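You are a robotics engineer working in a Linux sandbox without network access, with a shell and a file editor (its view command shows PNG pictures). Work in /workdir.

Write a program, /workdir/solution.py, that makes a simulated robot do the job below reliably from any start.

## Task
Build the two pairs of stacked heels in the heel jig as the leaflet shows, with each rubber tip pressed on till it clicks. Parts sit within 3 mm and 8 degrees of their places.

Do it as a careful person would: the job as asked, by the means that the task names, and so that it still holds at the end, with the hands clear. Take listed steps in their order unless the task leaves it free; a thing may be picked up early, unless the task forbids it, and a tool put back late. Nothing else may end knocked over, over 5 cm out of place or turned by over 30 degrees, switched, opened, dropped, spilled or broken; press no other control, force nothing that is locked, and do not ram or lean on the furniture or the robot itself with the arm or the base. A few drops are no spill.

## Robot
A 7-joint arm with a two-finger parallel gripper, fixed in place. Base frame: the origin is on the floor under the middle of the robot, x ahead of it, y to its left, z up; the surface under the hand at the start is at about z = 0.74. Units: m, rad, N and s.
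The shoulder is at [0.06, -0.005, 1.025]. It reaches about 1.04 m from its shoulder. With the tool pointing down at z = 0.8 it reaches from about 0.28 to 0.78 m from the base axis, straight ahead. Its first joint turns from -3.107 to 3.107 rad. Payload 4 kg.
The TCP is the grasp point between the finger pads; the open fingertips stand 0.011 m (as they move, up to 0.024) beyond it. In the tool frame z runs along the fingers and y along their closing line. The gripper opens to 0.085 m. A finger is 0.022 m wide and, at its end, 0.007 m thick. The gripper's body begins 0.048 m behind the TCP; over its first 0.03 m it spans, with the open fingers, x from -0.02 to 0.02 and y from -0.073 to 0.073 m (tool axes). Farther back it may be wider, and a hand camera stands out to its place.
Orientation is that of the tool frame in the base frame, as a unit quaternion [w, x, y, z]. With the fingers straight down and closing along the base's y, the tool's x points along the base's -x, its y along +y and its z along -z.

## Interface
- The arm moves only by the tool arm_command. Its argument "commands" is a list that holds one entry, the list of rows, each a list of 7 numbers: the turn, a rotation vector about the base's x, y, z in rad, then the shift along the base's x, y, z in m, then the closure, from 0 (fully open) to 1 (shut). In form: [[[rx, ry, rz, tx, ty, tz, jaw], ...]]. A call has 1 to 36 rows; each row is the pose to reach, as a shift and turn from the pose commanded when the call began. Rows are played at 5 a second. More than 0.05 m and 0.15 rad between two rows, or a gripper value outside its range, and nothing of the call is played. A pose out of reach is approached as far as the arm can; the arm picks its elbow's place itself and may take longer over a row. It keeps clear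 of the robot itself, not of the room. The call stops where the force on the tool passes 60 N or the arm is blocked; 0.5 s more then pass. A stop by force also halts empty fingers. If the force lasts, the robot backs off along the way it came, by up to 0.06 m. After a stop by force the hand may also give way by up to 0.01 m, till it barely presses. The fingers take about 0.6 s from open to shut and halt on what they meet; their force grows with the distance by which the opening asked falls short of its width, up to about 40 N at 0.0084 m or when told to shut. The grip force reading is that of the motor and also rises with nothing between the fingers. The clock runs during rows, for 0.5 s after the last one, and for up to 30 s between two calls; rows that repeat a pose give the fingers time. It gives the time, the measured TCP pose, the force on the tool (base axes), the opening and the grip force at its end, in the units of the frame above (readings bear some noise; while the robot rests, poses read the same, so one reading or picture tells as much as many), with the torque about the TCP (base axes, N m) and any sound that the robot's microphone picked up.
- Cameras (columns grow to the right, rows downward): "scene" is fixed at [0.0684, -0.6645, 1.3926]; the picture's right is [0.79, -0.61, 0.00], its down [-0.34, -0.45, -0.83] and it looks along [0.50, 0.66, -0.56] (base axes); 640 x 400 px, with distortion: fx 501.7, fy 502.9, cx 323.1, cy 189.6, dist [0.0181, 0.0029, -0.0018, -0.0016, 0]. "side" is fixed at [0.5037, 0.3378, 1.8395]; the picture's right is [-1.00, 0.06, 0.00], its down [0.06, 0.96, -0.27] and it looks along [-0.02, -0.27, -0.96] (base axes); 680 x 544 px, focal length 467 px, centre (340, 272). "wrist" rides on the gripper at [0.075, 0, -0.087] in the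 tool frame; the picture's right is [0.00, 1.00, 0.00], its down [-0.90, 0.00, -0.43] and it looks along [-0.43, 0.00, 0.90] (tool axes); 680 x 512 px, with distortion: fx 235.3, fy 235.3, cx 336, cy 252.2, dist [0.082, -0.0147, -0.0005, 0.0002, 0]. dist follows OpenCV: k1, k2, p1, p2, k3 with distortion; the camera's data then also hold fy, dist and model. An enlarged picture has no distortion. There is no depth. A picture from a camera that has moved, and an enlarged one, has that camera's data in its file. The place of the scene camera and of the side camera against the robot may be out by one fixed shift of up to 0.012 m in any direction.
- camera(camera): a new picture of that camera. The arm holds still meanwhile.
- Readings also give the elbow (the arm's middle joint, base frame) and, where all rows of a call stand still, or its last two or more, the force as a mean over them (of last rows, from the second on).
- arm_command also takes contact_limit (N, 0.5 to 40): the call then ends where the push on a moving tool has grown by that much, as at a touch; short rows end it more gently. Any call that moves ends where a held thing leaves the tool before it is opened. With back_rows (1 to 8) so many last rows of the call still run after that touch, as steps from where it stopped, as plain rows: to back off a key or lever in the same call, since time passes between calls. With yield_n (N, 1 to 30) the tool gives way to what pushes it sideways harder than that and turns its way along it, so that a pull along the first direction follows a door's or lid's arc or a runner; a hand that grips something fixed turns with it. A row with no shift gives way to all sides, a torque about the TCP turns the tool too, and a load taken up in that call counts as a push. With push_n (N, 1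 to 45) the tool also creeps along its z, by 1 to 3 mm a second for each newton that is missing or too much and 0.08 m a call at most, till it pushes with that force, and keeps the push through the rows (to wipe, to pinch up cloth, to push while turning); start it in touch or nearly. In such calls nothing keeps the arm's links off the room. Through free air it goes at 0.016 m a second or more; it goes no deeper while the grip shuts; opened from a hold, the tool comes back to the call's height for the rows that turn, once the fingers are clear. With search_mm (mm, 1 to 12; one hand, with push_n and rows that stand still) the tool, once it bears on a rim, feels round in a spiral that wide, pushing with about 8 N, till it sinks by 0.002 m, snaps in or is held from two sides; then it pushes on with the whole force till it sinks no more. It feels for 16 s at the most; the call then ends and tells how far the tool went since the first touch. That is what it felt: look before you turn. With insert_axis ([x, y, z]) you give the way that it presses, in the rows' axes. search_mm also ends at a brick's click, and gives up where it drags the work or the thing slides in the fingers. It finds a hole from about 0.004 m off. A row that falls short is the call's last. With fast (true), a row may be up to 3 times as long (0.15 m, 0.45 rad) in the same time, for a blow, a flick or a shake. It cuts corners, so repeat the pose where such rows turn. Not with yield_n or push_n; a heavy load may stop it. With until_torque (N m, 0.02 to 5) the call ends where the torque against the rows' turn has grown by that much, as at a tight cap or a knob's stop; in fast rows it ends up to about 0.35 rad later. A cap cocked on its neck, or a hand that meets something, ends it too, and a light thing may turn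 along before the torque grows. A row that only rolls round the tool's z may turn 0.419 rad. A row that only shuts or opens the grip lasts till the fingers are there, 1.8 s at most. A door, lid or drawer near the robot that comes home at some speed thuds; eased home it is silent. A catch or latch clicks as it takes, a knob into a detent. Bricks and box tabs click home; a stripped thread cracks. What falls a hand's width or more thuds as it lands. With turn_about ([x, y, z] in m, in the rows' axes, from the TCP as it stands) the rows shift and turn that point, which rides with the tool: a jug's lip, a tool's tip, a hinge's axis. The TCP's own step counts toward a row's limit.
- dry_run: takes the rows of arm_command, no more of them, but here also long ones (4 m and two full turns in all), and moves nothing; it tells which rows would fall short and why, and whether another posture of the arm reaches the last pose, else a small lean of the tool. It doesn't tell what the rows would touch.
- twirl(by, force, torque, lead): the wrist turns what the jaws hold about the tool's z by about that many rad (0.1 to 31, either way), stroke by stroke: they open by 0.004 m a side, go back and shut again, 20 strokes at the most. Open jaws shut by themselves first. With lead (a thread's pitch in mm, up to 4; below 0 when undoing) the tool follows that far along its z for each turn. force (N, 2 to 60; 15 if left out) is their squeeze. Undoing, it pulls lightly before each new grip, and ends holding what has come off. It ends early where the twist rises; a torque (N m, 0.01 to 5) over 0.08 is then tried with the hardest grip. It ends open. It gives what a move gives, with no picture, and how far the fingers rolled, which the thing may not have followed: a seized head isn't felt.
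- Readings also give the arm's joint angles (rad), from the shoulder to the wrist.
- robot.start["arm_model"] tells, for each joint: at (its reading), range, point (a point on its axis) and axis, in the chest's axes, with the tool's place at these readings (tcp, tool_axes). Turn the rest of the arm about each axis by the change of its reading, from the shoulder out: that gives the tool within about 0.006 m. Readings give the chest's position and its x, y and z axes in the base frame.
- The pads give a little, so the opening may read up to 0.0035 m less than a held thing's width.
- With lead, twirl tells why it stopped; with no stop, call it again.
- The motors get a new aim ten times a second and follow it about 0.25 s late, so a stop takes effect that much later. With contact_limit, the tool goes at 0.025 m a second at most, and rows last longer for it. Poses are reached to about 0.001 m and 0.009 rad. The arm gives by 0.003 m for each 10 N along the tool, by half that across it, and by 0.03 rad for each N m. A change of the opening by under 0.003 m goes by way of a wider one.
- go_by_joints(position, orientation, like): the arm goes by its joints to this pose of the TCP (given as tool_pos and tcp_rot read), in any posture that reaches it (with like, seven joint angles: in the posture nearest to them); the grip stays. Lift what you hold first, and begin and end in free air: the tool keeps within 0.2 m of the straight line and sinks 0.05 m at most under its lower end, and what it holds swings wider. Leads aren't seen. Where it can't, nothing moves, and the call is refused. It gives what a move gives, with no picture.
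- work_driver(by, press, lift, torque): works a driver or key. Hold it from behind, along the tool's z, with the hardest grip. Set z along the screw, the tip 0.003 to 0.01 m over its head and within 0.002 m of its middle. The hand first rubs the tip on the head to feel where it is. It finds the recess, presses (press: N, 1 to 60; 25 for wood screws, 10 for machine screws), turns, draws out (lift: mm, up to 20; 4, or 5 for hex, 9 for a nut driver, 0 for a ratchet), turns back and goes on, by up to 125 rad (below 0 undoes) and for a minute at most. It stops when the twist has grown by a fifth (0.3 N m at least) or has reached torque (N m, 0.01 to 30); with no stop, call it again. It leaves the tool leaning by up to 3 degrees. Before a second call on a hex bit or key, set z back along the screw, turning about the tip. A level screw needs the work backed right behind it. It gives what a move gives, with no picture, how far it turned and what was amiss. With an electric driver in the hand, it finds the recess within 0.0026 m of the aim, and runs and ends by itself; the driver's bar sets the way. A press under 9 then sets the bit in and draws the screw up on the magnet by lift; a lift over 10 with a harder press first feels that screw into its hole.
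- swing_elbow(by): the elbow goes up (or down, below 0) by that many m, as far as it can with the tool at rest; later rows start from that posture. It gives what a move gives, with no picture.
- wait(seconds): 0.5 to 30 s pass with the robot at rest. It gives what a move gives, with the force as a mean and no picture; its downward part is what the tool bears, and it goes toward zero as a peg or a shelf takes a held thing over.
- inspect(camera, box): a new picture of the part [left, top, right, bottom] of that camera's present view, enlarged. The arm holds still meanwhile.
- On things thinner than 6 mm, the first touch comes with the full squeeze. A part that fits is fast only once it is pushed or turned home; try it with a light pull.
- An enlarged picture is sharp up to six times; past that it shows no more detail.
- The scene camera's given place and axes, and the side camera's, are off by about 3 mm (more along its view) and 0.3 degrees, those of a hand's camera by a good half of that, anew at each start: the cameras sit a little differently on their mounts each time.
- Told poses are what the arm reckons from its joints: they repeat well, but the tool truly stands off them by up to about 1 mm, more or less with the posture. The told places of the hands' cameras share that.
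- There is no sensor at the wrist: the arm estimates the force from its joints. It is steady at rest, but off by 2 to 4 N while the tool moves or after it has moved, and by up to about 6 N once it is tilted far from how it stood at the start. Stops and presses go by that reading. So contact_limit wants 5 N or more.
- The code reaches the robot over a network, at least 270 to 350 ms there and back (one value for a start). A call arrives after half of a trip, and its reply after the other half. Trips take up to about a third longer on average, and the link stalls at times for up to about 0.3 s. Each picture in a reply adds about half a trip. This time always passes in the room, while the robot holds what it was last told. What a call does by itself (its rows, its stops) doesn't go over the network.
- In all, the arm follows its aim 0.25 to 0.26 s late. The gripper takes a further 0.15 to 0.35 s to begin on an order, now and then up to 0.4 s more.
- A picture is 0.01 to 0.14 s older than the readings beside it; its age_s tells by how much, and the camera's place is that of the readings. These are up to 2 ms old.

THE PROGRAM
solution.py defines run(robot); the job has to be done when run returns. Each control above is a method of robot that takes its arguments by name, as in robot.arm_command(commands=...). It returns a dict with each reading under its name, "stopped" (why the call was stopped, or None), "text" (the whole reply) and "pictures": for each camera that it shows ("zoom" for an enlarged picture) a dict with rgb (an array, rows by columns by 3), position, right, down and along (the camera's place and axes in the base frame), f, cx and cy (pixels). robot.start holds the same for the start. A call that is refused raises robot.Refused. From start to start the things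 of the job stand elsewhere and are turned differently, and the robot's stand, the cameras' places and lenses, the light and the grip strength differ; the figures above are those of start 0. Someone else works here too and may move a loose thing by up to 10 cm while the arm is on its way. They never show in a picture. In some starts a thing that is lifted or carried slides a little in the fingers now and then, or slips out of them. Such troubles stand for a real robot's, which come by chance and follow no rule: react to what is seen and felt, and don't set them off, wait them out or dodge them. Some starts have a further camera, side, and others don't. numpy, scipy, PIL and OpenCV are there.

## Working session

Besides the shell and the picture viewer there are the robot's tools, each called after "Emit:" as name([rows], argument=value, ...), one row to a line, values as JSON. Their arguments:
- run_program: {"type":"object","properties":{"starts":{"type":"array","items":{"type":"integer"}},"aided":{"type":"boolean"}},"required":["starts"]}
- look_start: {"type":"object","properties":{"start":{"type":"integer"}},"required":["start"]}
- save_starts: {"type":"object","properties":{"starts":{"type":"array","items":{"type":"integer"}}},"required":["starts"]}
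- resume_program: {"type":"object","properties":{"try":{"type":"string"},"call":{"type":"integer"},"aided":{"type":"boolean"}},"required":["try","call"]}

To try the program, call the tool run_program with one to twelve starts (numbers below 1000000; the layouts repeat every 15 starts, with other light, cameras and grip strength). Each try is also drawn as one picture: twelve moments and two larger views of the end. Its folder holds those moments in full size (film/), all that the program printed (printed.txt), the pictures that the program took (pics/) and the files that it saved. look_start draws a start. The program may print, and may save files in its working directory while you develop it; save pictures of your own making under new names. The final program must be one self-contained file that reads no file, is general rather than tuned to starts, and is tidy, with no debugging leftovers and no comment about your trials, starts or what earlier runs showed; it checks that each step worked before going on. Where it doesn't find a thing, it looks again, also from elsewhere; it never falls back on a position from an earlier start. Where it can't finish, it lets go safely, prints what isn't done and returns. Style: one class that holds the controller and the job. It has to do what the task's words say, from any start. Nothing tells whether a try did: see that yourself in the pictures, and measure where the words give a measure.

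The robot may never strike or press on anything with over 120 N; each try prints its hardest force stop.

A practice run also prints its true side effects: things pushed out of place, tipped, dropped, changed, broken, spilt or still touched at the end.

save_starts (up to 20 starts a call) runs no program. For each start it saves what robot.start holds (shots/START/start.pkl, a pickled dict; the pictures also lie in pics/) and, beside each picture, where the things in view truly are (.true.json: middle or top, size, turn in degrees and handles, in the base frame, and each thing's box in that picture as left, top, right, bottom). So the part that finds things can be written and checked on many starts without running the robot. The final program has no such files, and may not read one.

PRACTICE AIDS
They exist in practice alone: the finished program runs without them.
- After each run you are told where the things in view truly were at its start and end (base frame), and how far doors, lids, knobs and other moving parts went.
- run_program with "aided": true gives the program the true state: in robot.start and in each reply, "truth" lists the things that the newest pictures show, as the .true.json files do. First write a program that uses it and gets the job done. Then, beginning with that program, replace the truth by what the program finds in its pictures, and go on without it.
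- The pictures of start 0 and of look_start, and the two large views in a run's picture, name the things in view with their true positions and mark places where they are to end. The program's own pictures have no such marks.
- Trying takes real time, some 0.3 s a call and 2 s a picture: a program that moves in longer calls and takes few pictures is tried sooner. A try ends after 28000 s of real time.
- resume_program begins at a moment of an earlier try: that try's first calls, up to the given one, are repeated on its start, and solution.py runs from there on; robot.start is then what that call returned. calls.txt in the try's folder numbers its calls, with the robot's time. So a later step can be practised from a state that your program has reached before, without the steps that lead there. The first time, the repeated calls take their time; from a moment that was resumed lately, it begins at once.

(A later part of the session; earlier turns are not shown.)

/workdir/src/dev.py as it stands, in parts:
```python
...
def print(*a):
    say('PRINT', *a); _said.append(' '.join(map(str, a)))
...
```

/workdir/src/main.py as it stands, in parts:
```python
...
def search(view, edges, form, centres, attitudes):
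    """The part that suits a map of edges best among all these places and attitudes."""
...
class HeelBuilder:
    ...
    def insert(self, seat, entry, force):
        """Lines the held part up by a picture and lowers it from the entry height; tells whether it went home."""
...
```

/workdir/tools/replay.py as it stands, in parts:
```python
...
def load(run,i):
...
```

```bash
cd /workdir && for s in 4 10 14 1 8 6; do echo "=== $s"; grep -n -E "DROP|PRINT|take_in|<< best_fallen" runs/011_start$s/log.txt | cut -c1-200 | head -34; done
```

```text
=== 4
134:>> take_in [red [0.688  0.2421 0.7399] yaw 131.3 z [ 0. -0.  1.] sc 0.87 sh 0.65 me 0.00]
135:<< take_in cpu 0.0 None
179:>> take_in [red [ 0.6644 -0.3729  0.74  ] yaw -131.7 z [ 0.    -0.001  1.   ] sc 0.85 sh 0.71 me 0.00]
180:<< take_in cpu 0.0 None
247:DROP cream lift near [0.5285 0.001  0.8417] jig frame [-0.0414 -0.0557  0.1018]
249:PRINT Setback: the cream lift slipped out of the fingers
264:<< best_fallen cpu 13.4 [cream [0.5007 0.0021 0.7398] yaw -90.3 z [0.019 0.    1.   ] sc 0.80 sh 0.61 me 0.80]
270:PRINT Setback: the arm fell short of a pose
323:PRINT Setback: the arm fell short of a pose
331:>> take_in [orange [ 0.4526 -0.2183  0.74  ] yaw -29.1 z [0.002 0.003 1.   ] sc 0.94 sh 0.81 me 0.00]
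332:<< take_in cpu 0.0 None
348:PRINT Setback: the arm fell short of a pose
356:>> take_in [orange [ 0.4674 -0.2032  0.7399] yaw -26.2 z [0. 0. 1.] sc 0.93 sh 0.83 me 0.00]
357:<< take_in cpu 0.0 None
373:PRINT Setback: the arm fell short of a pose
381:>> take_in [orange [ 0.4826 -0.2332  0.7399] yaw -28.8 z [-0. -0.  1.] sc 0.94 sh 0.84 me 0.00]
382:<< take_in cpu 0.0 None
398:PRINT Setback: the arm fell short of a pose
406:>> take_in [orange [ 0.4675 -0.2182  0.74  ] yaw -28.2 z [0.001 0.002 1.   ] sc 0.94 sh 0.85 me 0.00]
407:<< take_in cpu 0.0 None
423:PRINT Setback: the arm fell short of a pose
431:>> take_in [orange [ 0.4674 -0.2032  0.74  ] yaw -26.2 z [0.001 0.002 1.   ] sc 0.94 sh 0.84 me 0.00]
432:<< take_in cpu 0.0 None
448:PRINT Setback: the arm fell short of a pose
453:PRINT Setback: the arm fell short of a pose
461:>> take_in [orange [ 0.4674 -0.1882  0.7399] yaw -24.6 z [-0. -0.  1.] sc 0.94 sh 0.81 me 0.00]
462:<< take_in cpu 0.0 None
478:PRINT Setback: the arm fell short of a pose
486:>> take_in [orange [ 0.4825 -0.2182  0.74  ] yaw -27.1 z [-0.001 -0.001  1.   ] sc 0.94 sh 0.83 me 0.00]
487:<< take_in cpu 0.0 None
503:PRINT Setback: the arm fell short of a pose
511:>> take_in [orange [ 0.4825 -0.2182  0.7399] yaw -26.9 z [0. 0. 1.] sc 0.94 sh 0.85 me 0.00]
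512:<< take_in cpu 0.0 None
528:PRINT Setback: the arm fell short of a pose
=== 10
79:DROP black core near [ 0.5775 -0.029   0.8082] jig frame [ 0.039  -0.0565  0.068 ]
81:PRINT Setback: the black core slipped out of the fingers
95:<< best_fallen cpu 8.6 [black [ 0.5611 -0.0322  0.7409] yaw -98.6 z [-0.018  0.009  1.   ] sc 0.77 sh 0.69 me 0.77]
101:PRINT Setback: the arm fell short of a pose
159:PRINT Setback: the arm fell short of a pose
167:>> take_in [red [ 0.4879 -0.1814  0.7404] yaw -23.8 z [-0.002 -0.005  1.   ] sc 0.83 sh 0.70 me 0.00]
168:<< take_in cpu 0.0 None
184:PRINT Setback: the arm fell short of a pose
192:>> take_in [red [ 0.4878 -0.1814  0.7402] yaw -23.5 z [0.    0.001 1.   ] sc 0.89 sh 0.74 me 0.00]
193:<< take_in cpu 0.0 None
209:PRINT Setback: the arm fell short of a pose
217:>> take_in [red [ 0.548  -0.2265  0.7404] yaw -25.3 z [0.004 0.008 1.   ] sc 0.89 sh 0.74 me 0.00]
218:<< take_in cpu 0.0 None
235:PRINT Setback: the arm fell short of a pose
243:>> take_in [red [ 0.5179 -0.1964  0.7403] yaw -24.0 z [-0.001 -0.001  1.   ] sc 0.90 sh 0.85 me 0.00]
244:<< take_in cpu 0.0 None
261:PRINT Setback: the arm fell short of a pose
269:>> take_in [red [ 0.4878 -0.1814  0.7402] yaw -23.5 z [0.    0.001 1.   ] sc 0.90 sh 0.85 me 0.00]
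270:<< take_in cpu 0.0 None
286:PRINT Setback: the arm fell short of a pose
294:>> take_in [red [ 0.533  -0.2113  0.7404] yaw -24.1 z [-0.002 -0.005  1.   ] sc 0.89 sh 0.84 me 0.00]
295:<< take_in cpu 0.0 None
312:PRINT Setback: the arm fell short of a pose
320:>> take_in [red [ 0.503  -0.2116  0.7404] yaw -26.1 z [0.003 0.005 1.   ] sc 0.91 sh 0.84 me 0.00]
321:<< take_in cpu 0.0 None
337:PRINT Setback: the arm fell short of a pose
345:>> take_in [red [ 0.4878 -0.1815  0.7403] yaw -23.0 z [0.001 0.003 1.   ] sc 0.89 sh 0.80 me 0.00]
346:<< take_in cpu 0.0 None
362:PRINT Setback: the arm fell short of a pose
370:>> take_in [red [ 0.4879 -0.1965  0.7403] yaw -25.3 z [0.001 0.002 1.   ] sc 0.89 sh 0.71 me 0.00]
371:<< take_in cpu 0.0 None
387:PRINT Setback: the arm fell short of a pose
395:PRINT Not done: heel 1 from the left lacks its red core, cream lift, brown lift, rubber tip.
396:PRINT Not done: heel 2 from the left lacks its red core, cream lift, brown lift, rubber tip.
=== 14
106:DROP red core near [0.581  0.0854 0.8077] jig frame [-0.1253 -0.0031  0.0676]
108:PRINT Setback: the red core slipped out of the fingers
123:<< best_fallen cpu 7.7 [red [0.5829 0.0867 0.7522] yaw -88.9 z [0.026 0.004 1.   ] sc 0.87 sh 0.67 me 0.85]
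129:PRINT Setback: the arm fell short of a pose
177:PRINT Setback: the arm fell short of a pose
225:PRINT Setback: the arm fell short of a pose
273:PRINT Setback: the arm fell short of a pose
321:PRINT Setback: the arm fell short of a pose
369:PRINT Setback: the arm fell short of a pose
417:PRINT Setback: the arm fell short of a pose
465:PRINT Setback: the arm fell short of a pose
513:PRINT Setback: the arm fell short of a pose
561:PRINT Setback: the arm fell short of a pose
609:PRINT Setback: the arm fell short of a pose
616:PRINT Not done: heel 1 from the left lacks its red core, cream lift, brown lift, rubber tip.
617:PRINT Not done: heel 2 from the left lacks its cream lift, brown lift, rubber tip.
618:PRINT Not done: heel 3 from the left lacks its black core, orange lift, grey lift, rubber tip.
619:PRINT Not done: heel 4 from the left lacks its black core, orange lift, grey lift, rubber tip.
=== 1
160:>> take_in [black [0.6563 0.3455 0.7398] yaw 85.9 z [-0.001 -0.008  1.   ] sc 0.78 sh 0.77 me 0.00]
161:<< take_in cpu 0.0 None
177:DROP black core near [0.5264 0.0176 0.8072] jig frame [ 0.0425 -0.0568  0.0677]
179:PRINT Setback: the black core slipped out of the fingers
194:<< best_fallen cpu 10.6 [black [0.5125 0.0159 0.7412] yaw -92.0 z [0.005 0.011 1.   ] sc 0.85 sh 0.73 me 0.85]
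200:PRINT Setback: the arm fell short of a pose
258:>> take_in [black [0.4842 0.0607 0.7396] yaw -80.6 z [-0.001  0.004  1.   ] sc 0.95 sh 0.82 me 0.00]
259:<< take_in cpu 0.0 None
300:PRINT Setback: the arm fell short of a pose
308:>> take_in [orange [ 0.4805 -0.0424  0.7396] yaw -5.1 z [0.    0.003 1.   ] sc 0.95 sh 0.82 me 0.00]
309:<< take_in cpu 0.0 None
325:PRINT Setback: the arm fell short of a pose
333:>> take_in [orange [ 0.4806 -0.0725  0.7396] yaw -9.2 z [0.    0.002 1.   ] sc 0.96 sh 0.85 me 0.00]
334:<< take_in cpu 0.0 None
350:PRINT Setback: the arm fell short of a pose
358:>> take_in [orange [ 0.4806 -0.0725  0.7396] yaw -9.4 z [0.001 0.004 1.   ] sc 0.96 sh 0.85 me 0.00]
359:<< take_in cpu 0.0 None
375:PRINT Setback: the arm fell short of a pose
383:>> take_in [orange [ 0.4806 -0.0574  0.7396] yaw -7.5 z [-0.001 -0.004  1.   ] sc 0.96 sh 0.85 me 0.00]
384:<< take_in cpu 0.0 None
400:PRINT Setback: the arm fell short of a pose
408:>> take_in [orange [ 0.4806 -0.0725  0.7396] yaw -9.5 z [0.001 0.004 1.   ] sc 0.96 sh 0.85 me 0.00]
409:<< take_in cpu 0.0 None
425:PRINT Setback: the arm fell short of a pose
433:>> take_in [orange [ 0.5711 -0.2076  0.7397] yaw -21.9 z [0.002 0.006 1.   ] sc 0.96 sh 0.85 me 0.00]
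434:<< take_in cpu 0.0 None
474:PRINT Setback: the arm fell short of a pose
482:>> take_in [orange [ 0.601  -0.1776  0.7395] yaw -17.9 z [0. 0. 1.] sc 0.96 sh 0.84 me 0.00]
483:<< take_in cpu 0.0 None
498:DROP orange lift near [ 0.5889 -0.112   0.8527] jig frame [0.172  0.0057 0.1132]
500:PRINT Setback: the orange lift slipped out of the fingers
512:PRINT Setback: the arm fell short of a pose
567:PRINT Setback: the arm fell short of a pose
575:>> take_in [orange [0.4648 0.0775 0.7396] yaw 11.3 z [-0.     0.002  1.   ] sc 0.96 sh 0.94 me 0.00]
=== 8
134:>> take_in [black [ 0.6568 -0.3458  0.7403] yaw 101.5 z [-0.002 -0.001  1.   ] sc 0.88 sh 0.87 me 0.00]
135:<< take_in cpu 0.0 None
152:DROP black core near [ 0.581  -0.2242  0.8191] jig frame [ 0.1343 -0.0028  0.0789]
154:PRINT Setback: the black core slipped out of the fingers
168:<< best_fallen cpu 10.6 [black [ 0.5906 -0.2322  0.7601] yaw -49.1 z [0.003 0.005 1.   ] sc 0.67 sh 0.68 me 0.67]
176:<< best_fallen cpu 4.3 [black [ 0.5909 -0.2328  0.7599] yaw -48.7 z [-0.016  0.016  1.   ] sc 0.70 sh 0.63 me 0.70]
177:>> take_in [black [ 0.5909 -0.2328  0.7599] yaw -48.7 z [-0.016  0.016  1.   ] sc 0.70 sh 0.63 me 0.70]
178:<< take_in cpu 0.0 None
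201:>> take_in [black [ 0.6496 -0.3305  0.7404] yaw -97.7 z [ 0.005 -0.001  1.   ] sc 0.54 sh 0.72 me 0.70]
202:<< take_in cpu 0.0 None
246:>> take_in [black [0.6933 0.2434 0.7404] yaw -34.2 z [ 0.005 -0.003  1.   ] sc 0.84 sh 0.91 me 0.00]
247:<< take_in cpu 0.0 None
365:>> take_in [cream [ 0.6436 -0.3886  0.7403] yaw 56.4 z [-0.002 -0.002  1.   ] sc 0.78 sh 0.85 me 0.00]
366:<< take_in cpu 0.0 None
407:DROP brown lift near [0.5819 0.0365 0.8424] jig frame [-0.1264 -0.0021  0.1022]
409:PRINT Setback: the brown lift slipped out of the fingers
423:<< best_fallen cpu 15.0 [brown [0.522  0.0578 0.7477] yaw -107.3 z [-0.308 -0.005  0.951] sc 0.92 sh 0.75 me 0.92]
429:PRINT Setback: the arm fell short of a pose
480:PRINT Setback: the arm fell short of a pose
488:>> take_in [brown [ 0.481  -0.0278  0.7402] yaw -3.2 z [0. 0. 1.] sc 0.97 sh 0.92 me 0.00]
489:<< take_in cpu 0.0 None
505:PRINT Setback: the arm fell short of a pose
513:>> take_in [brown [ 0.481  -0.0128  0.7404] yaw -1.7 z [0.    0.006 1.   ] sc 0.96 sh 0.81 me 0.00]
514:<< take_in cpu 0.0 None
531:PRINT Setback: the arm fell short of a pose
539:>> take_in [brown [ 0.481  -0.0277  0.7403] yaw -3.1 z [-0.    -0.004  1.   ] sc 0.96 sh 0.84 me 0.00]
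540:<< take_in cpu 0.0 None
556:PRINT Setback: the arm fell short of a pose
564:>> take_in [brown [ 0.4811 -0.0278  0.7402] yaw -3.5 z [-0. -0.  1.] sc 0.96 sh 0.80 me 0.00]
565:<< take_in cpu 0.0 None
581:PRINT Setback: the arm fell short of a pose
589:>> take_in [brown [ 0.481  -0.0277  0.7403] yaw -3.2 z [-0.    -0.002  1.   ] sc 0.96 sh 0.85 me 0.00]
590:<< take_in cpu 0.0 None
606:PRINT Setback: the arm fell short of a pose
=== 6
79:DROP red core near [0.5545 0.0855 0.8078] jig frame [-0.1256 -0.0298  0.0679]
81:PRINT Setback: the red core slipped out of the fingers
95:<< best_fallen cpu 8.0 [red [0.5491 0.0872 0.76  ] yaw -83.8 z [-0.006  0.008  1.   ] sc 0.81 sh 0.87 me 0.80]
101:PRINT Setback: the arm fell short of a pose
150:PRINT Setback: the arm fell short of a pose
199:PRINT Setback: the arm fell short of a pose
248:PRINT Setback: the arm fell short of a pose
297:PRINT Setback: the arm fell short of a pose
346:PRINT Setback: the arm fell short of a pose
395:PRINT Setback: the arm fell short of a pose
444:PRINT Setback: the arm fell short of a pose
493:PRINT Setback: the arm fell short of a pose
542:PRINT Setback: the arm fell short of a pose
591:PRINT Setback: the arm fell short of a pose
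598:PRINT Not done: heel 1 from the left lacks its red core, cream lift, brown lift, rubber tip.
599:PRINT Not done: heel 2 from the left lacks its red core, cream lift, brown lift, rubber tip.
600:PRINT Not done: heel 3 from the left lacks its black core, orange lift, grey lift, rubber tip.
601:PRINT Not done: heel 4 from the left lacks its black core, orange lift, grey lift, rubber tip.
```

```bash
cd /workdir && sed -n 79,175p runs/011_start6/log.txt | cut -c1-260; sed -n 264,325p runs/011_start4/log.txt | grep -v "scan" | cut -c1-260
```

```text
DROP red core near [0.5545 0.0855 0.8078] jig frame [-0.1256 -0.0298  0.0679]
#36 t=91.2 arm_command (15, [0.0, 0.0, 0.7174, 0.158, -0.0393, 0.031, 1.0]) {} p [0.5812, 0.0859, 0.818] F [-1.9, 0.9, -0.4] w 0.0772 0.1 q [-0.28, 0.92, -0.8, 1.5, 0.72, 1.03, 0.86]  STOP the held thing left the tool (simulated)
PRINT Setback: the red core slipped out of the fingers
>> back_off
#37 t=92.9 arm_command (3, [-0.0, 0.0, -0.0, 0.0, 0.0, 0.0469, 1.0]) {} p [0.5815, 0.0856, 0.865] F [-0.6, -0.3, -0.8] w 0.0 17.6 q [-0.3, 0.86, -0.85, 1.46, 0.68, 1.13, 0.9]  
#38 t=95.2 arm_command (3, [0.0, 0.0, -0.0, 0.0, 0.0, 0.0, 0.0]) {} p [0.5814, 0.0856, 0.8647] F [-0.7, 0.2, -1.1] w 0.0853 0.0 q [-0.3, 0.86, -0.85, 1.46, 0.68, 1.13, 0.9]  
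<< back_off cpu 0.0 None
>> seek
>> find_fallen red [0.5846 0.0869 0.7811]
#39 t=97.8 arm_command (9, [0.5805, -0.0842, -0.2922, -0.0427, -0.1465, 0.0259, 0.0]) {} p [0.5381, -0.061, 0.8911] F [1.2, 1.2, -0.1] w 0.0853 0.1 q [-1.11, 1.0, -1.18, 1.65, 0.38, 0.93, 1.26]  
#40 t=97.8 picture 13
#41 t=103.0 arm_command (16, [-0.3387, 0.3875, -1.0749, -0.0185, 0.1366, 0.0545, 0.0]) {} p [0.5202, 0.0755, 0.9453] F [0.7, 1.2, 1.8] w 0.0853 0.0 q [-0.26, 0.48, -0.61, 1.68, 0.33, 0.99, -0.29]  
#42 t=103.0 picture 14
#43 t=108.0 arm_command (16, [-0.1944, -0.4795, -1.0771, -0.0282, 0.1354, -0.0547, 0.0]) {} p [0.4914, 0.2108, 0.8904] F [0.4, 2.8, 1.6] w 0.0853 0.0 q [0.92, 0.64, 0.17, 1.7, 0.59, 0.99, -2.08]  
#44 t=108.0 picture 15
>> best_fallen list3 red [[0.5546 0.0899 0.7669] [0.7856 0.2849 0.7999] [0.7856 0.2849 0.8029] [0.7856 0.2849 0.8059] [0.7856 0.2849 0.8089]]
<< best_fallen cpu 8.0 [red [0.5491 0.0872 0.76  ] yaw -83.8 z [-0.006  0.008  1.   ] sc 0.81 sh 0.87 me 0.80]
#45 t=122.2 arm_command (20, [0.0026, -0.0025, 2.2098, 0.0097, -0.2723, 0.0362, 0.0]) {} p [0.5012, -0.0616, 0.9265] F [0.6, -0.7, 0.1] w 0.0853 0.0 q [-0.2, 0.56, 0.48, 1.76, 2.3, -1.27, -0.79]  
#46 t=122.2 picture 16
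#47 t=126.7 arm_command (13, [-0.3404, 0.3833, -1.0738, -0.021, 0.1363, 0.0551, 0.0]) {} p [0.4808, 0.0752, 0.9814] F [0.9, 0.1, 0.3] w 0.0853 0.0 q [1.03, 0.48, 1.26, 1.78, 2.6, -1.16, -2.58]  
#48 t=126.7 picture 17
#49 t=131.3 arm_command (15, [-0.1905, -0.4785, -1.0769, -0.03, 0.1345, -0.0548, 0.0]) {} p [0.4575, 0.1767, 0.9576] F [1.0, 3.4, 0.3] w 0.0853 0.0 q [1.25, 1.67, 2.55, 1.91, 1.82, -2.05, -3.06]  
PRINT Setback: the arm fell short of a pose
>> back_off
#50 t=132.4 arm_command (1, [0.0, 0.0, -0.0, 0.0, 0.0, 0.0, 0.0]) {} p [0.4575, 0.1764, 0.9579] F [1.3, 3.2, 0.1] w 0.0853 0.2 q [1.25, 1.66, 2.55, 1.91, 1.82, -2.05, -3.06]  
#51 t=133.9 arm_command (3, [-0.0, -0.0, 0.0, 0.0, 0.0, 0.0, 0.0]) {} p [0.4575, 0.1764, 0.9579] F [1.4, 3.0, 0.1] w 0.0853 0.0 q [1.25, 1.66, 2.55, 1.91, 1.82, -2.05, -3.06]  
<< back_off cpu 0.0 None
>> seek
>> survey
#52 t=137.7 arm_command (14, [0.0014, 0.3999, 1.2766, 0.1344, 0.2241, 0.0277, 0.0]) {} p [0.5916, 0.4004, 0.9855] F [-1.9, 2.4, -0.1] w 0.0853 0.0 q [1.0, 1.17, 1.69, 0.74, 1.73, -1.86, -2.72]  
#53 t=137.7 picture 18
#54 t=140.8 arm_command (8, [0.0011, -0.0048, 0.0049, -0.1597, -0.1199, 0.0001, 0.0]) {} p [0.4322, 0.2804, 0.9858] F [-0.4, 1.1, -0.8] w 0.0853 0.0 q [1.47, 1.0, 1.83, 1.66, 2.08, -1.68, -2.18]  
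#55 t=140.8 picture 19
#56 t=144.3 arm_command (10, [-0.004, 0.0033, -0.5995, -0.0138, -0.2639, -0.0002, 0.0]) {} p [0.4185, 0.0168, 0.9856] F [-0.3, 2.0, 0.3] w 0.0853 0.0 q [1.09, 0.88, 1.97, 1.97, 2.27, -1.55, -2.06]  
#57 t=144.3 picture 20
#58 t=147.8 arm_command (10, [0.0039, -0.0032, -0.6249, 0.0101, -0.2609, -0.0, 0.0]) {} p [0.4284, -0.2446, 0.9855] F [0.5, 3.0, -1.2] w 0.0853 0.0 q [0.3, 0.89, 1.75, 1.73, 2.2, -1.55, -2.21]  
#59 t=147.8 picture 21
#60 t=150.9 arm_command (8, [0.0017, -0.0004, -0.0203, 0.1609, -0.1184, 0.0001, 0.0]) {} p [0.5895, -0.3626, 0.9852] F [1.0, 2.4, 0.1] w 0.0853 0.1 q [-0.17, 1.06, 1.46, 0.9, 2.0, -1.72, -2.64]  
#61 t=150.9 picture 22
>> scan rec
<< scan cpu 0.8 (15, ['red'])
>> scan rec
<< scan cpu 0.9 (15, ['red'])
>> scan rec
<< scan cpu 1.4 (15, ['red'])
>> scan rec
<< scan cpu 1.7 (15, ['red'])
>> scan rec
<< scan cpu 1.7 (15, ['red'])
<< survey cpu 6.7 front -0.22799999999999987 wall 0.20100000000000007 n 15
   [grey [0.6385 0.393  0.7399] yaw -77.4 z [-0. -0.  1.] sc 0.84 sh 0.74 me 0.00]
   [brown [0.7202 0.2735 0.7399] yaw 174.8 z [-0. -0.  1.] sc 0.90 sh 0.82 me 0.00]
   [cream [0.5021 0.3611 0.7399] yaw 79.7 z [0. 0. 1.] sc 0.78 sh 0.66 me 0.00]
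   [black [0.43   0.3435 0.7399] yaw -2.7 z [ 0. -0.  1.] sc 0.79 sh 0.87 me 0.00]
   [orange [0.6098 0.2797 0.7399] yaw 32.0 z [ 0. -0.  1.] sc 0.93 sh 0.94 me 0.00]
   [rubber [0.5162 0.1959 0.7399] yaw -110.9 z [-0.  0.  1.] sc 0.88 sh 0.88 me 0.00]
   [rubber [0.4071 0.0354 0.7399] yaw 110.6 z [-0.  0.  1.] sc 0.90 sh 0.95 me 0.00]
   [grey [ 0.4782 -0.2072  0.7399] yaw -154.4 z [-0.  0.  1.] sc 0.79 sh 0.79 me 0.00]
   [rubber [ 0.4954 -0.1083  0.7399] yaw -1.8 z [-0.  0.  1.] sc 0.88 sh 0.79 me 0.00]
   [rubber [ 0.4225 -0.1213  0.7399] yaw 101.1 z [-0.  0.  1.] sc 0.90 sh 0.92 me 0.00]
   [cream [ 0.4411 -0.3812  0.7399] yaw -119.2 z [0. 0. 1.] sc 0.79 sh 0.65 me 0.00]
   [black [ 0.4369 -0.5002  0.7399] yaw -20.1 z [-0.  0.  1.] sc 0.86 sh 0.83 me 0.00]
   [red [ 0.628  -0.4034  0.7399] yaw 160.5 z [-0.  0.  1.] sc 0.87 sh 0.90 me 0.00]
   [brown [ 0.5193 -0.4412  0.7399] yaw 140.0 z [-0.  0.  1.] sc 0.94 sh 0.81 me 0.00]
   [orange [ 0.5405 -0.2925  0.7399] yaw -116.5 z [-0.  0.  1.] sc 0.96 sh 0.72 me 0.00]
>> find_fallen red [ 0.5342 -0.0401  0.7399]
#62 t=162.6 arm_command (19, [0.1154, -0.5353, 1.5758, -0.1357, 0.1903, -0.0946, 0.0]) {} p [0.454, -0.1721, 0.891] F [1.2, -0.7, 0.8] w 0.0853 0.1 q [-0.17, 0.77, 1.02, 1.85, 2.04, -1.51, -0.49]  
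#63 t=162.6 picture 23
#64 t=167.8 arm_command (16, [-0.2343, 0.4567, -1.0669, 0.0145, 0.1369, 0.0546, 0.0]) {} p [0.4681, -0.0349, 0.9458] F [-1.1, 0.0, 2.1] w 0.0853 0.1 q [0.86, 0.82, 1.68, 1.91, 2.22, -1.36, -2.17]  
#65 t=167.8 picture 24
#66 t=172.5 arm_command (16, [-0.2985, -0.4158, -1.0839, 0.0066, 0.1376, -0.0552, 0.0]) {} p [0.4734, 0.0711, 0.9494] F [-0.3, 3.0, 0.4] w 0.0853 0.1 q [1.02, 1.7, 2.57, 1.96, 1.86, -2.05, -3.06]  
PRINT Setback: the arm fell short of a pose
>> back_off
#67 t=173.6 arm_command (1, [-0.0, 0.0, 0.0, 0.0, 0.0, 0.0, 0.0]) {} p [0.4736, 0.0701, 0.9498] F [-0.8, 3.3, 0.2] w 0.0853 0.1 q [1.02, 1.69, 2.56, 1.96, 1.86, -2.05, -3.06]  
#68 t=175.1 arm_command (3, [-0.0, -0.0, 0.0, 0.0, 0.0, 0.0, 0.0]) {} p [0.4736, 0.0701, 0.9497] F [-1.0, 3.2, 0.2] w 0.0853 0.1 q [1.02, 1.69, 2.56, 1.96, 1.86, -2.05, -3.06]  
<< back_off cpu 0.0 None
>> seek
>> survey
#69 t=179.2 arm_command (16, [0.0521, 0.4197, 1.5596, 0.1185, 0.3356, 0.0359, 0.0]) {} p [0.5918, 0.4069, 0.9855] F [-0.5, 0.6, 1.3] w 0.0853 0.0 q [1.0, 1.16, 1.67, 0.72, 1.74, -1.84, -2.73]  
#70 t=179.2 picture 25
#71 t=182.6 arm_command (9, [0.0035, 0.0026, 0.0008, -0.1596, -0.1213, 0.0001, 0.0]) {} p [0.4322, 0.2855, 0.9863] F [0.9, 1.3, 0.0] w 0.0853 0.1 q [1.46, 1.04, 1.86, 1.64, 2.05, -1.73, -2.18]  
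#72 t=182.6 picture 26
#73 t=186.0 arm_command (10, [-0.0041, 0.0012, -0.5847, -0.0137, -0.2642, -0.0007, 0.0]) {} p [0.4183, 0.0204, 0.9851] F [-1.8, 1.8, -0.5] w 0.0853 0.1 q [1.08, 0.92, 2.0, 1.96, 2.25, -1.59, -2.02]  
#74 t=186.0 picture 27
#75 t=189.5 arm_command (10, [0.0022, -0.0048, -0.6317, 0.01, -0.2594, 0.0005, 0.0]) {} p [0.4285, -0.2385, 0.9851] F [-0.4, 2.3, 0.4] w 0.0853 0.1 q [0.32, 0.9, 1.78, 1.74, 2.18, -1.57, -2.19]  
#76 t=189.5 picture 28
#77 t=192.8 arm_command (9, [-0.0002, -0.0021, -0.0265, 0.1606, -0.1193, 0.0005, 0.0]) {} p [0.5895, -0.3577, 0.9859] F [-0.5, 1.5, -1.0] w 0.0853 0.1 q [-0.15, 1.07, 1.5, 0.92, 1.96, -1.73, -2.62]  
#78 t=192.8 picture 29
>> scan rec
<< scan cpu 0.8 (15, ['red'])
>> scan rec
<< scan cpu 0.8 (15, ['red'])
>> scan rec
<< scan cpu 1.4 (15, ['red'])
>> scan rec
<< scan cpu 1.7 (15, ['red'])
>> scan rec
<< best_fallen cpu 13.4 [cream [0.5007 0.0021 0.7398] yaw -90.3 z [0.019 0.    1.   ] sc 0.80 sh 0.61 me 0.80]
#139 t=318.9 arm_command (20, [0.0042, 0.0019, 2.2046, -0.0543, -0.2765, 0.0045, 0.0]) {} p [0.4306, -0.1374, 0.8951] F [0.5, 2.8, -0.3] w 0.0852 0.1 q [-1.35, 0.71, -0.87, 1.88, 3.06, -0.85, -1.38]  
#140 t=318.9 picture 33
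#141 t=324.0 arm_command (14, [-0.2784, 0.4332, -1.0771, 0.0017, 0.1384, 0.055, 0.0]) {} p [0.433, 0.001, 0.95] F [-0.8, -1.0, -1.3] w 0.0852 0.0 q [0.26, 0.2, 0.31, 1.99, 3.06, -0.87, -3.03]  
#142 t=324.0 picture 34
#143 t=332.2 arm_command (16, [-0.2607, -0.4427, -1.0766, -0.0072, 0.1379, -0.055, 0.0]) {} p [0.4261, 0.1128, 0.9502] F [0.3, -0.4, 0.3] w 0.0852 0.0 q [1.18, 1.71, 2.61, 2.02, 1.96, -2.05, -3.06]  
PRINT Setback: the arm fell short of a pose
>> back_off
#144 t=333.2 arm_command (1, [0.0, -0.0, 0.0, 0.0, 0.0, 0.0, 0.0]) {} p [0.4262, 0.1127, 0.9504] F [0.1, 0.0, 0.1] w 0.0852 0.1 q [1.18, 1.7, 2.61, 2.02, 1.96, -2.05, -3.06]  
#145 t=334.6 arm_command (3, [-0.0, 0.0, 0.0, 0.0, 0.0, 0.0, 0.0]) {} p [0.4262, 0.1127, 0.9504] F [0.4, -0.1, 0.1] w 0.0852 0.1 q [1.18, 1.7, 2.61, 2.02, 1.96, -2.05, -3.06]  
<< back_off cpu 0.0 None
>> seek
>> survey
#146 t=338.2 arm_command (14, [0.0872, 0.4226, 1.3286, 0.159, 0.148, 0.0353, 0.0]) {} p [0.5851, 0.2608, 0.9856] F [-0.8, -0.3, -0.8] w 0.0852 0.1 q [1.04, 1.09, 1.7, 1.19, 1.92, -1.77, -2.45]  
#147 t=338.2 picture 35
#148 t=341.3 arm_command (8, [0.0033, -0.0006, -0.0731, -0.1619, -0.1157, 0.0001, 0.0]) {} p [0.4232, 0.1452, 0.9857] F [0.6, 1.4, -1.0] w 0.0852 0.0 q [1.33, 0.97, 1.96, 1.88, 2.18, -1.66, -2.04]  
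#149 t=341.3 picture 36
#150 t=344.7 arm_command (10, [0.0014, -0.0022, -0.6837, -0.0021, -0.2562, -0.0, 0.0]) {} p [0.4206, -0.1117, 0.9857] F [0.0, 1.0, -0.7] w 0.0852 0.1 q [0.71, 0.89, 1.93, 1.92, 2.24, -1.56, -2.08]  
#151 t=344.7 picture 37
#152 t=348.1 arm_command (10, [0.0014, 0.005, -0.494, 0.0174, -0.2712, -0.0, 0.0]) {} p [0.4384, -0.3823, 0.9852] F [-0.6, 0.0, 0.1] w 0.0852 0.1 q [-0.1, 0.98, 1.63, 1.4, 2.08, -1.65, -2.38]  
#153 t=348.1 picture 38
#154 t=351.2 arm_command (8, [-0.0738, -0.0774, 0.0336, 0.1395, -0.1049, -0.0078, 0.0]) {} p [0.5785, -0.4868, 0.9776] F [-0.2, 0.4, -0.8] w 0.0852 0.1 q [-0.43, 1.12, 1.45, 0.68, 1.88, -1.66, -2.77]  
#155 t=351.2 picture 39
<< survey cpu 6.0 front -0.22799999999999987 wall 0.20100000000000007 n 11
   [cream [0.6447 0.3336 0.7399] yaw 127.2 z [ 0. -0.  1.] sc 0.77 sh 0.53 me 0.00]
   [grey [0.5476 0.406  0.7399] yaw 89.3 z [ 0. -0.  1.] sc 0.77 sh 0.63 me 0.00]
   [rubber [0.4384 0.161  0.7399] yaw 84.3 z [-0.  0.  1.] sc 0.86 sh 0.93 me 0.00]
   [cream [0.4997 0.0021 0.7399] yaw -90.3 z [-0.  0.  1.] sc 0.84 sh 0.69 me 0.00]
   [rubber [0.4711 0.0898 0.7399] yaw -37.3 z [-0.  0.  1.] sc 0.87 sh 0.75 me 0.00]
   [rubber [ 0.4795 -0.1119  0.7399] yaw 53.0 z [-0.  0.  1.] sc 0.89 sh 0.93 me 0.00]
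   [brown [ 0.4437 -0.011   0.7399] yaw 7.5 z [-0. -0.  1.] sc 0.89 sh 0.74 me 0.00]
   [brown [ 0.3876 -0.1601  0.7399] yaw -43.5 z [-0. -0.  1.] sc 0.93 sh 0.74 me 0.00]
   [rubber [ 0.5962 -0.2641  0.7399] yaw -64.0 z [0. 0. 1.] sc 0.81 sh 0.74 me 0.00]
   [orange [ 0.4496 -0.3317  0.7399] yaw 3.0 z [-0. -0.  1.] sc 0.93 sh 0.78 me 0.00]
   [grey [ 0.5529 -0.4581  0.7399] yaw -46.5 z [ 0. -0.  1.] sc 0.81 sh 0.49 me 0.00]
<< seek cpu 6.0 None
>> pick grasp[[orange [ 0.4496 -0.3317  0.7399] yaw 3.0 z [-0. -0.  1.] sc 0.93 sh 0.78 me 0.00] ang 0 tilt 0 m 0.008 w 0.0485 pose [ 0.4498 -0.3342  0.7628  0.0521  0.      0.    ]]
#156 t=361.8 arm_command (15, [0.0731, 0.1954, 0.7984, -0.1287, 0.1526, -0.1748, 0.2425]) {} p [0.4493, -0.3339, 0.8025] F [-0.1, -1.4, -0.1] w 0.0643 0.1 q [-0.06, 1.13, 1.3, 1.61, 2.02, -1.31, -1.55]  
>> confirm [orange [ 0.4496 -0.3317  0.7399] yaw 3.0 z [-0. -0.  1.] sc 0.93 sh 0.78 me 0.00]
#157 t=361.8 picture 40
<< confirm cpu 0.2 [orange [ 0.449  -0.3319  0.7399] yaw 3.1 z [-0. -0.  1.] sc 0.94 sh 0.81 me 0.00]
#158 t=363.7 arm_command (2, [-0.0019, -0.0041, 0.0085, -0.0002, -0.0005, -0.0247, 0.2425]) {} p [0.4491, -0.3354, 0.7787] F [0.8, -0.1, -0.6] w 0.0643 0.1 q [-0.07, 1.16, 1.26, 1.63, 1.98, -1.26, -1.51]  
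#159 t=365.3 arm_command (4, [0.0039, 0.0021, -0.0035, 0.0, 0.001, -0.0159, 0.2425]) {'contact_limit': 7} p [0.4497, -0.3341, 0.7627] F [-0.7, -1.0, -0.9] w 0.0643 0.1 q [-0.08, 1.18, 1.24, 1.63, 1.96, -1.24, -1.5]  
#160 t=367.6 arm_command (3, [0.0, -0.0, 0.0, 0.0, 0.0, 0.0, 1.0]) {} p [0.4496, -0.3341, 0.7625] F [-0.8, -1.0, -0.6] w 0.0485 29.8 q [-0.08, 1.18, 1.24, 1.63, 1.96, -1.24, -1.5]  
<< pick cpu 0.2 [orange [-0.0005 -0.0025  0.0226] yaw 0.2 z [ 0.002 -0.004 -1.   ] sc 0.94 sh 0.81 me 0.00]
>> fit 3
#161 t=371.7 arm_command (23, [0.0, 0.0, -1.6247, 0.1322, 0.1669, 0.079, 1.0]) {} p [0.4953, -0.1855, 0.782] F [-1.8, -0.7, -0.4] w 0.0485 30.2 q [0.32, 1.54, 1.8, 1.78, 1.64, -1.78, -3.06]  
PRINT Setback: the arm fell short of a pose
>> back_off
<< back_off cpu 0.0 None
```

```bash
cd /workdir && cat > /tmp/k1.py <<'E'
import pickle,numpy as np,re,glob,sys
sys.path.insert(0,'src')
from scipy.spatial.transform import Rotation as R
s=pickle.load(open('shots/0/start.pkl','rb'))
m=s['arm_model']
for k,v in m.items(): print(k,np.round(v,4).tolist())
P=np.array(m['point']);A=np.array(m['axis']);at=np.array(m['at'])
def fk(q):
    Rm=np.eye(3);t=np.zeros(3);pts=[]
    for i in range(7):
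        pts.append(Rm@P[i]+t)
        r=R.from_rotvec(A[i]*(q[i]-at[i])).as_matrix()
        t=t+Rm@(P[i]-r@P[i]);Rm=Rm@r
    return np.array(pts),Rm@m['tcp']+t,Rm@np.array(m['tool_axes']).T
up=np.linalg.norm(P[3]-P[1]);fo=np.linalg.norm(P[5]-P[3]);print(up,fo,np.linalg.norm(m['tcp']-P[5]))
rows=[]
for f in glob.glob('runs/009_start*/log.txt'):
    for l in open(f):
        g=re.search(r" q (\[.*?\])",l)
        if g:
            q=np.array(eval(g.group(1)));pts,tcp,ax=fk(q)
            d=pts[5]-pts[1];r=np.linalg.norm(d)
            a=np.pi/2+np.arcsin(d[2]/r)-np.arccos(np.clip((r*r+fo*fo-up*up)/(2*r*fo),-1,1))
            b=np.arctan2(d[1],d[0]);f_=np.array([np.sin(a)*np.cos(b),np.sin(a)*np.sin(b),-np.cos(a)])
            z=(tcp-pts[5]);z/=np.linalg.norm(z)
            n=np.array([-np.cos(a)*np.cos(b),-np.cos(a)*np.sin(b),-np.sin(a)])
            ft=ax.T@f_
            rows.append([*q,r,np.arccos(z@f_),np.arcsin(z@n),np.arctan2(ft[1],ft[0]),*tcp])
rows=np.array(rows);np.set_printoptions(precision=2,suppress=True,linewidth=200)
print(len(rows));print(np.percentile(rows,[0,0.5,2,50,98,99.5,100],axis=0))
print(rows[np.argsort(rows[:,9])[:12]]);print(rows[np.argsort(rows[:,5])[:8]]);print(rows[np.argsort(-abs(rows[:,6]))[:8]])
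E
python3 /tmp/k1.py
```

```text
at [-0.0312, 0.223, 0.4147, 1.5069, -0.0897, 1.4303, -2.6918]
range [[-3.0543, 3.0543], [-2.1991, 2.1991], [-3.0543, 3.0543], [0.0349, 2.5307], [-3.0543, 3.0543], [-2.042, 2.042], [-3.0543, 3.0543]]
point [[0.06, 0.0, -0.1284], [0.0598, -0.0054, 0.0], [0.1062, -0.0132, 0.2052], [0.1554, -0.0089, 0.4098], [0.3439, -0.0928, 0.3801], [0.4385, -0.1383, 0.3653], [0.4386, -0.1382, 0.1978]]
axis [[0.0, 0.0, 1.0], [0.0313, 0.9995, 0.0], [-0.2212, 0.0069, -0.9752], [0.4214, 0.9025, -0.0892], [-0.8918, 0.4303, 0.1398], [0.4345, 0.9007, -0.0004], [-0.0001, 0.0005, 1.0]]Traceback (most recent call last):
  File "/tmp/k1.py", line 6, in <module>
    for k,v in m.items(): print(k,np.round(v,4).tolist())
                                  ~~~~~~~~^^^^^
    return _wrapfunc(a, 'round', decimals=decimals, out=out)
    return _wrapit(obj, method, *args, **kwds)
    result = getattr(arr, method)(*args, **kwds)
numpy._core._exceptions._UFuncOutputCastingError: Cannot cast ufunc 'multiply' output from dtype('float64') to dtype('bool') with casting rule 'same_kind'
```

```bash
cd /workdir && sed -i 's/for k,v in m.items(): print(k,np.round(v,4).tolist())/print({k:v for k,v in m.items() if k not in ("at","range","point","axis")})/' /tmp/k1.py && python3 /tmp/k1.py
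```

```text
{'slides': [False, False, False, False, False, False, False], 'tcp': [0.4386, -0.1383, 0.0557], 'tool_axes': [[-1.0, -0.0003, -0.0001], [-0.0003, 1.0, -0.0005], [0.0001, -0.0005, -1.0]]}
0.4208178346981031 0.3144363528601615 0.30960001614987037
2374
[[-1.17 -0.13 -1.04  0.4  -0.72 -0.35 -2.13  0.34  0.   -0.34 -3.05  0.33 -0.51 -0.27]
 [-1.05 -0.12 -1.    0.52 -0.66 -0.04 -2.    0.36  0.07 -0.05 -1.99  0.39 -0.5  -0.26]
 [-0.87  0.4  -0.96  0.61 -0.48  0.31 -1.78  0.39  0.34  0.3  -1.85  0.41 -0.45 -0.26]
 [-0.18  0.87 -0.21  1.36  0.2   1.01 -0.04  0.58  0.95  0.94  0.01  0.58  0.   -0.22]
 [ 0.7   1.26  0.56  2.05  0.84  1.36  1.54  0.7   1.32  1.31  1.88  0.74  0.43 -0.04]
 [ 0.84  1.32  0.78  2.17  0.92  1.46  1.72  0.71  1.42  1.42  2.37  0.79  0.48  0.08]
 [ 0.92  1.38  0.85  2.21  0.98  1.57  1.79  0.72  1.56  1.56  3.14  0.82  0.54  0.08]]
[[ 0.41  0.8  -0.16  2.08 -0.24 -0.35  0.3   0.38  0.34 -0.34  3.13  0.54  0.28 -0.26]
 [ 0.41  0.79 -0.16  2.08 -0.24 -0.35  0.3   0.38  0.34 -0.34  3.13  0.54  0.28 -0.26]
 [ 0.41  0.74 -0.15  2.08 -0.24 -0.29  0.3   0.38  0.28 -0.28  3.12  0.54  0.28 -0.24]
 [ 0.43  0.69 -0.13  2.08 -0.26 -0.24  0.3   0.38  0.23 -0.23  3.13  0.54  0.28 -0.22]
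 [-0.54  0.89  0.08  1.73  0.53 -0.1  -0.55  0.48  0.09 -0.09 -3.05  0.61 -0.37 -0.26]
 [-0.55  0.89  0.08  1.73  0.53 -0.1  -0.54  0.48  0.09 -0.09 -3.04  0.61 -0.37 -0.26]
 [ 0.47  0.56 -0.08  2.06 -0.28 -0.09  0.3   0.39  0.09 -0.09  3.07  0.54  0.29 -0.17]
 [-0.43  0.86 -0.04  1.74 -0.23 -0.07  0.26  0.48  0.07 -0.07  3.13  0.67 -0.26 -0.25]
 [-0.43  0.85 -0.04  1.74 -0.23 -0.07  0.26  0.48  0.07 -0.07  3.13  0.67 -0.26 -0.24]
 [ 0.49  0.86  0.08  1.72  0.8  -0.08 -0.83  0.49  0.06 -0.06  3.14  0.66  0.29 -0.24]
 [ 0.49  0.86  0.08  1.72  0.8  -0.08 -0.83  0.49  0.06 -0.06  3.14  0.66  0.29 -0.24]
 [-1.05  1.1  -0.72  1.7  -0.04  0.04  1.09  0.49  0.54 -0.05  2.37  0.66 -0.23 -0.26]]
[[ 0.41  0.79 -0.16  2.08 -0.24 -0.35  0.3   0.38  0.34 -0.34  3.13  0.54  0.28 -0.26]
 [ 0.41  0.8  -0.16  2.08 -0.24 -0.35  0.3   0.38  0.34 -0.34  3.13  0.54  0.28 -0.26]
 [ 0.41  0.74 -0.15  2.08 -0.24 -0.29  0.3   0.38  0.28 -0.28  3.12  0.54  0.28 -0.24]
 [ 0.43  0.69 -0.13  2.08 -0.26 -0.24  0.3   0.38  0.23 -0.23  3.13  0.54  0.28 -0.22]
 [-0.55  0.89  0.08  1.73  0.53 -0.1  -0.54  0.48  0.09 -0.09 -3.04  0.61 -0.37 -0.26]
 [-0.54  0.89  0.08  1.73  0.53 -0.1  -0.55  0.48  0.09 -0.09 -3.05  0.61 -0.37 -0.26]
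 [ 0.47  0.56 -0.08  2.06 -0.28 -0.09  0.3   0.39  0.09 -0.09  3.07  0.54  0.29 -0.17]
 [ 0.49  0.86  0.08  1.72  0.8  -0.08 -0.83  0.49  0.06 -0.06  3.14  0.66  0.29 -0.24]]
[[ 0.36  0.85 -0.15  1.47  0.15  0.84 -2.13  0.55  0.83  0.83 -2.03  0.55  0.24 -0.24]
 [-0.14  1.26  0.54  0.48 -0.51  1.46 -2.09  0.72  1.42  1.42 -2.23  0.75 -0.17 -0.22]
 [-0.14  1.28  0.53  0.52 -0.52  1.41 -2.08  0.71  1.37  1.37 -2.23  0.75 -0.17 -0.25]
 [-0.14  1.3   0.53  0.53 -0.52  1.38 -2.07  0.71  1.34  1.34 -2.23  0.75 -0.18 -0.26]
 [-0.14  1.29  0.53  0.54 -0.52  1.38 -2.07  0.71  1.34  1.34 -2.23  0.75 -0.18 -0.26]
 [ 0.33  0.94 -0.15  1.06  0.14  1.17 -2.05  0.64  1.17  1.17 -1.98  0.63  0.24 -0.19]
 [ 0.33  0.95 -0.14  1.06  0.14  1.16 -2.05  0.64  1.16  1.16 -1.99  0.63  0.23 -0.19]
 [ 0.32  0.92 -0.15  1.08  0.14  1.15 -2.04  0.63  1.15  1.15 -1.97  0.63  0.23 -0.18]]
```

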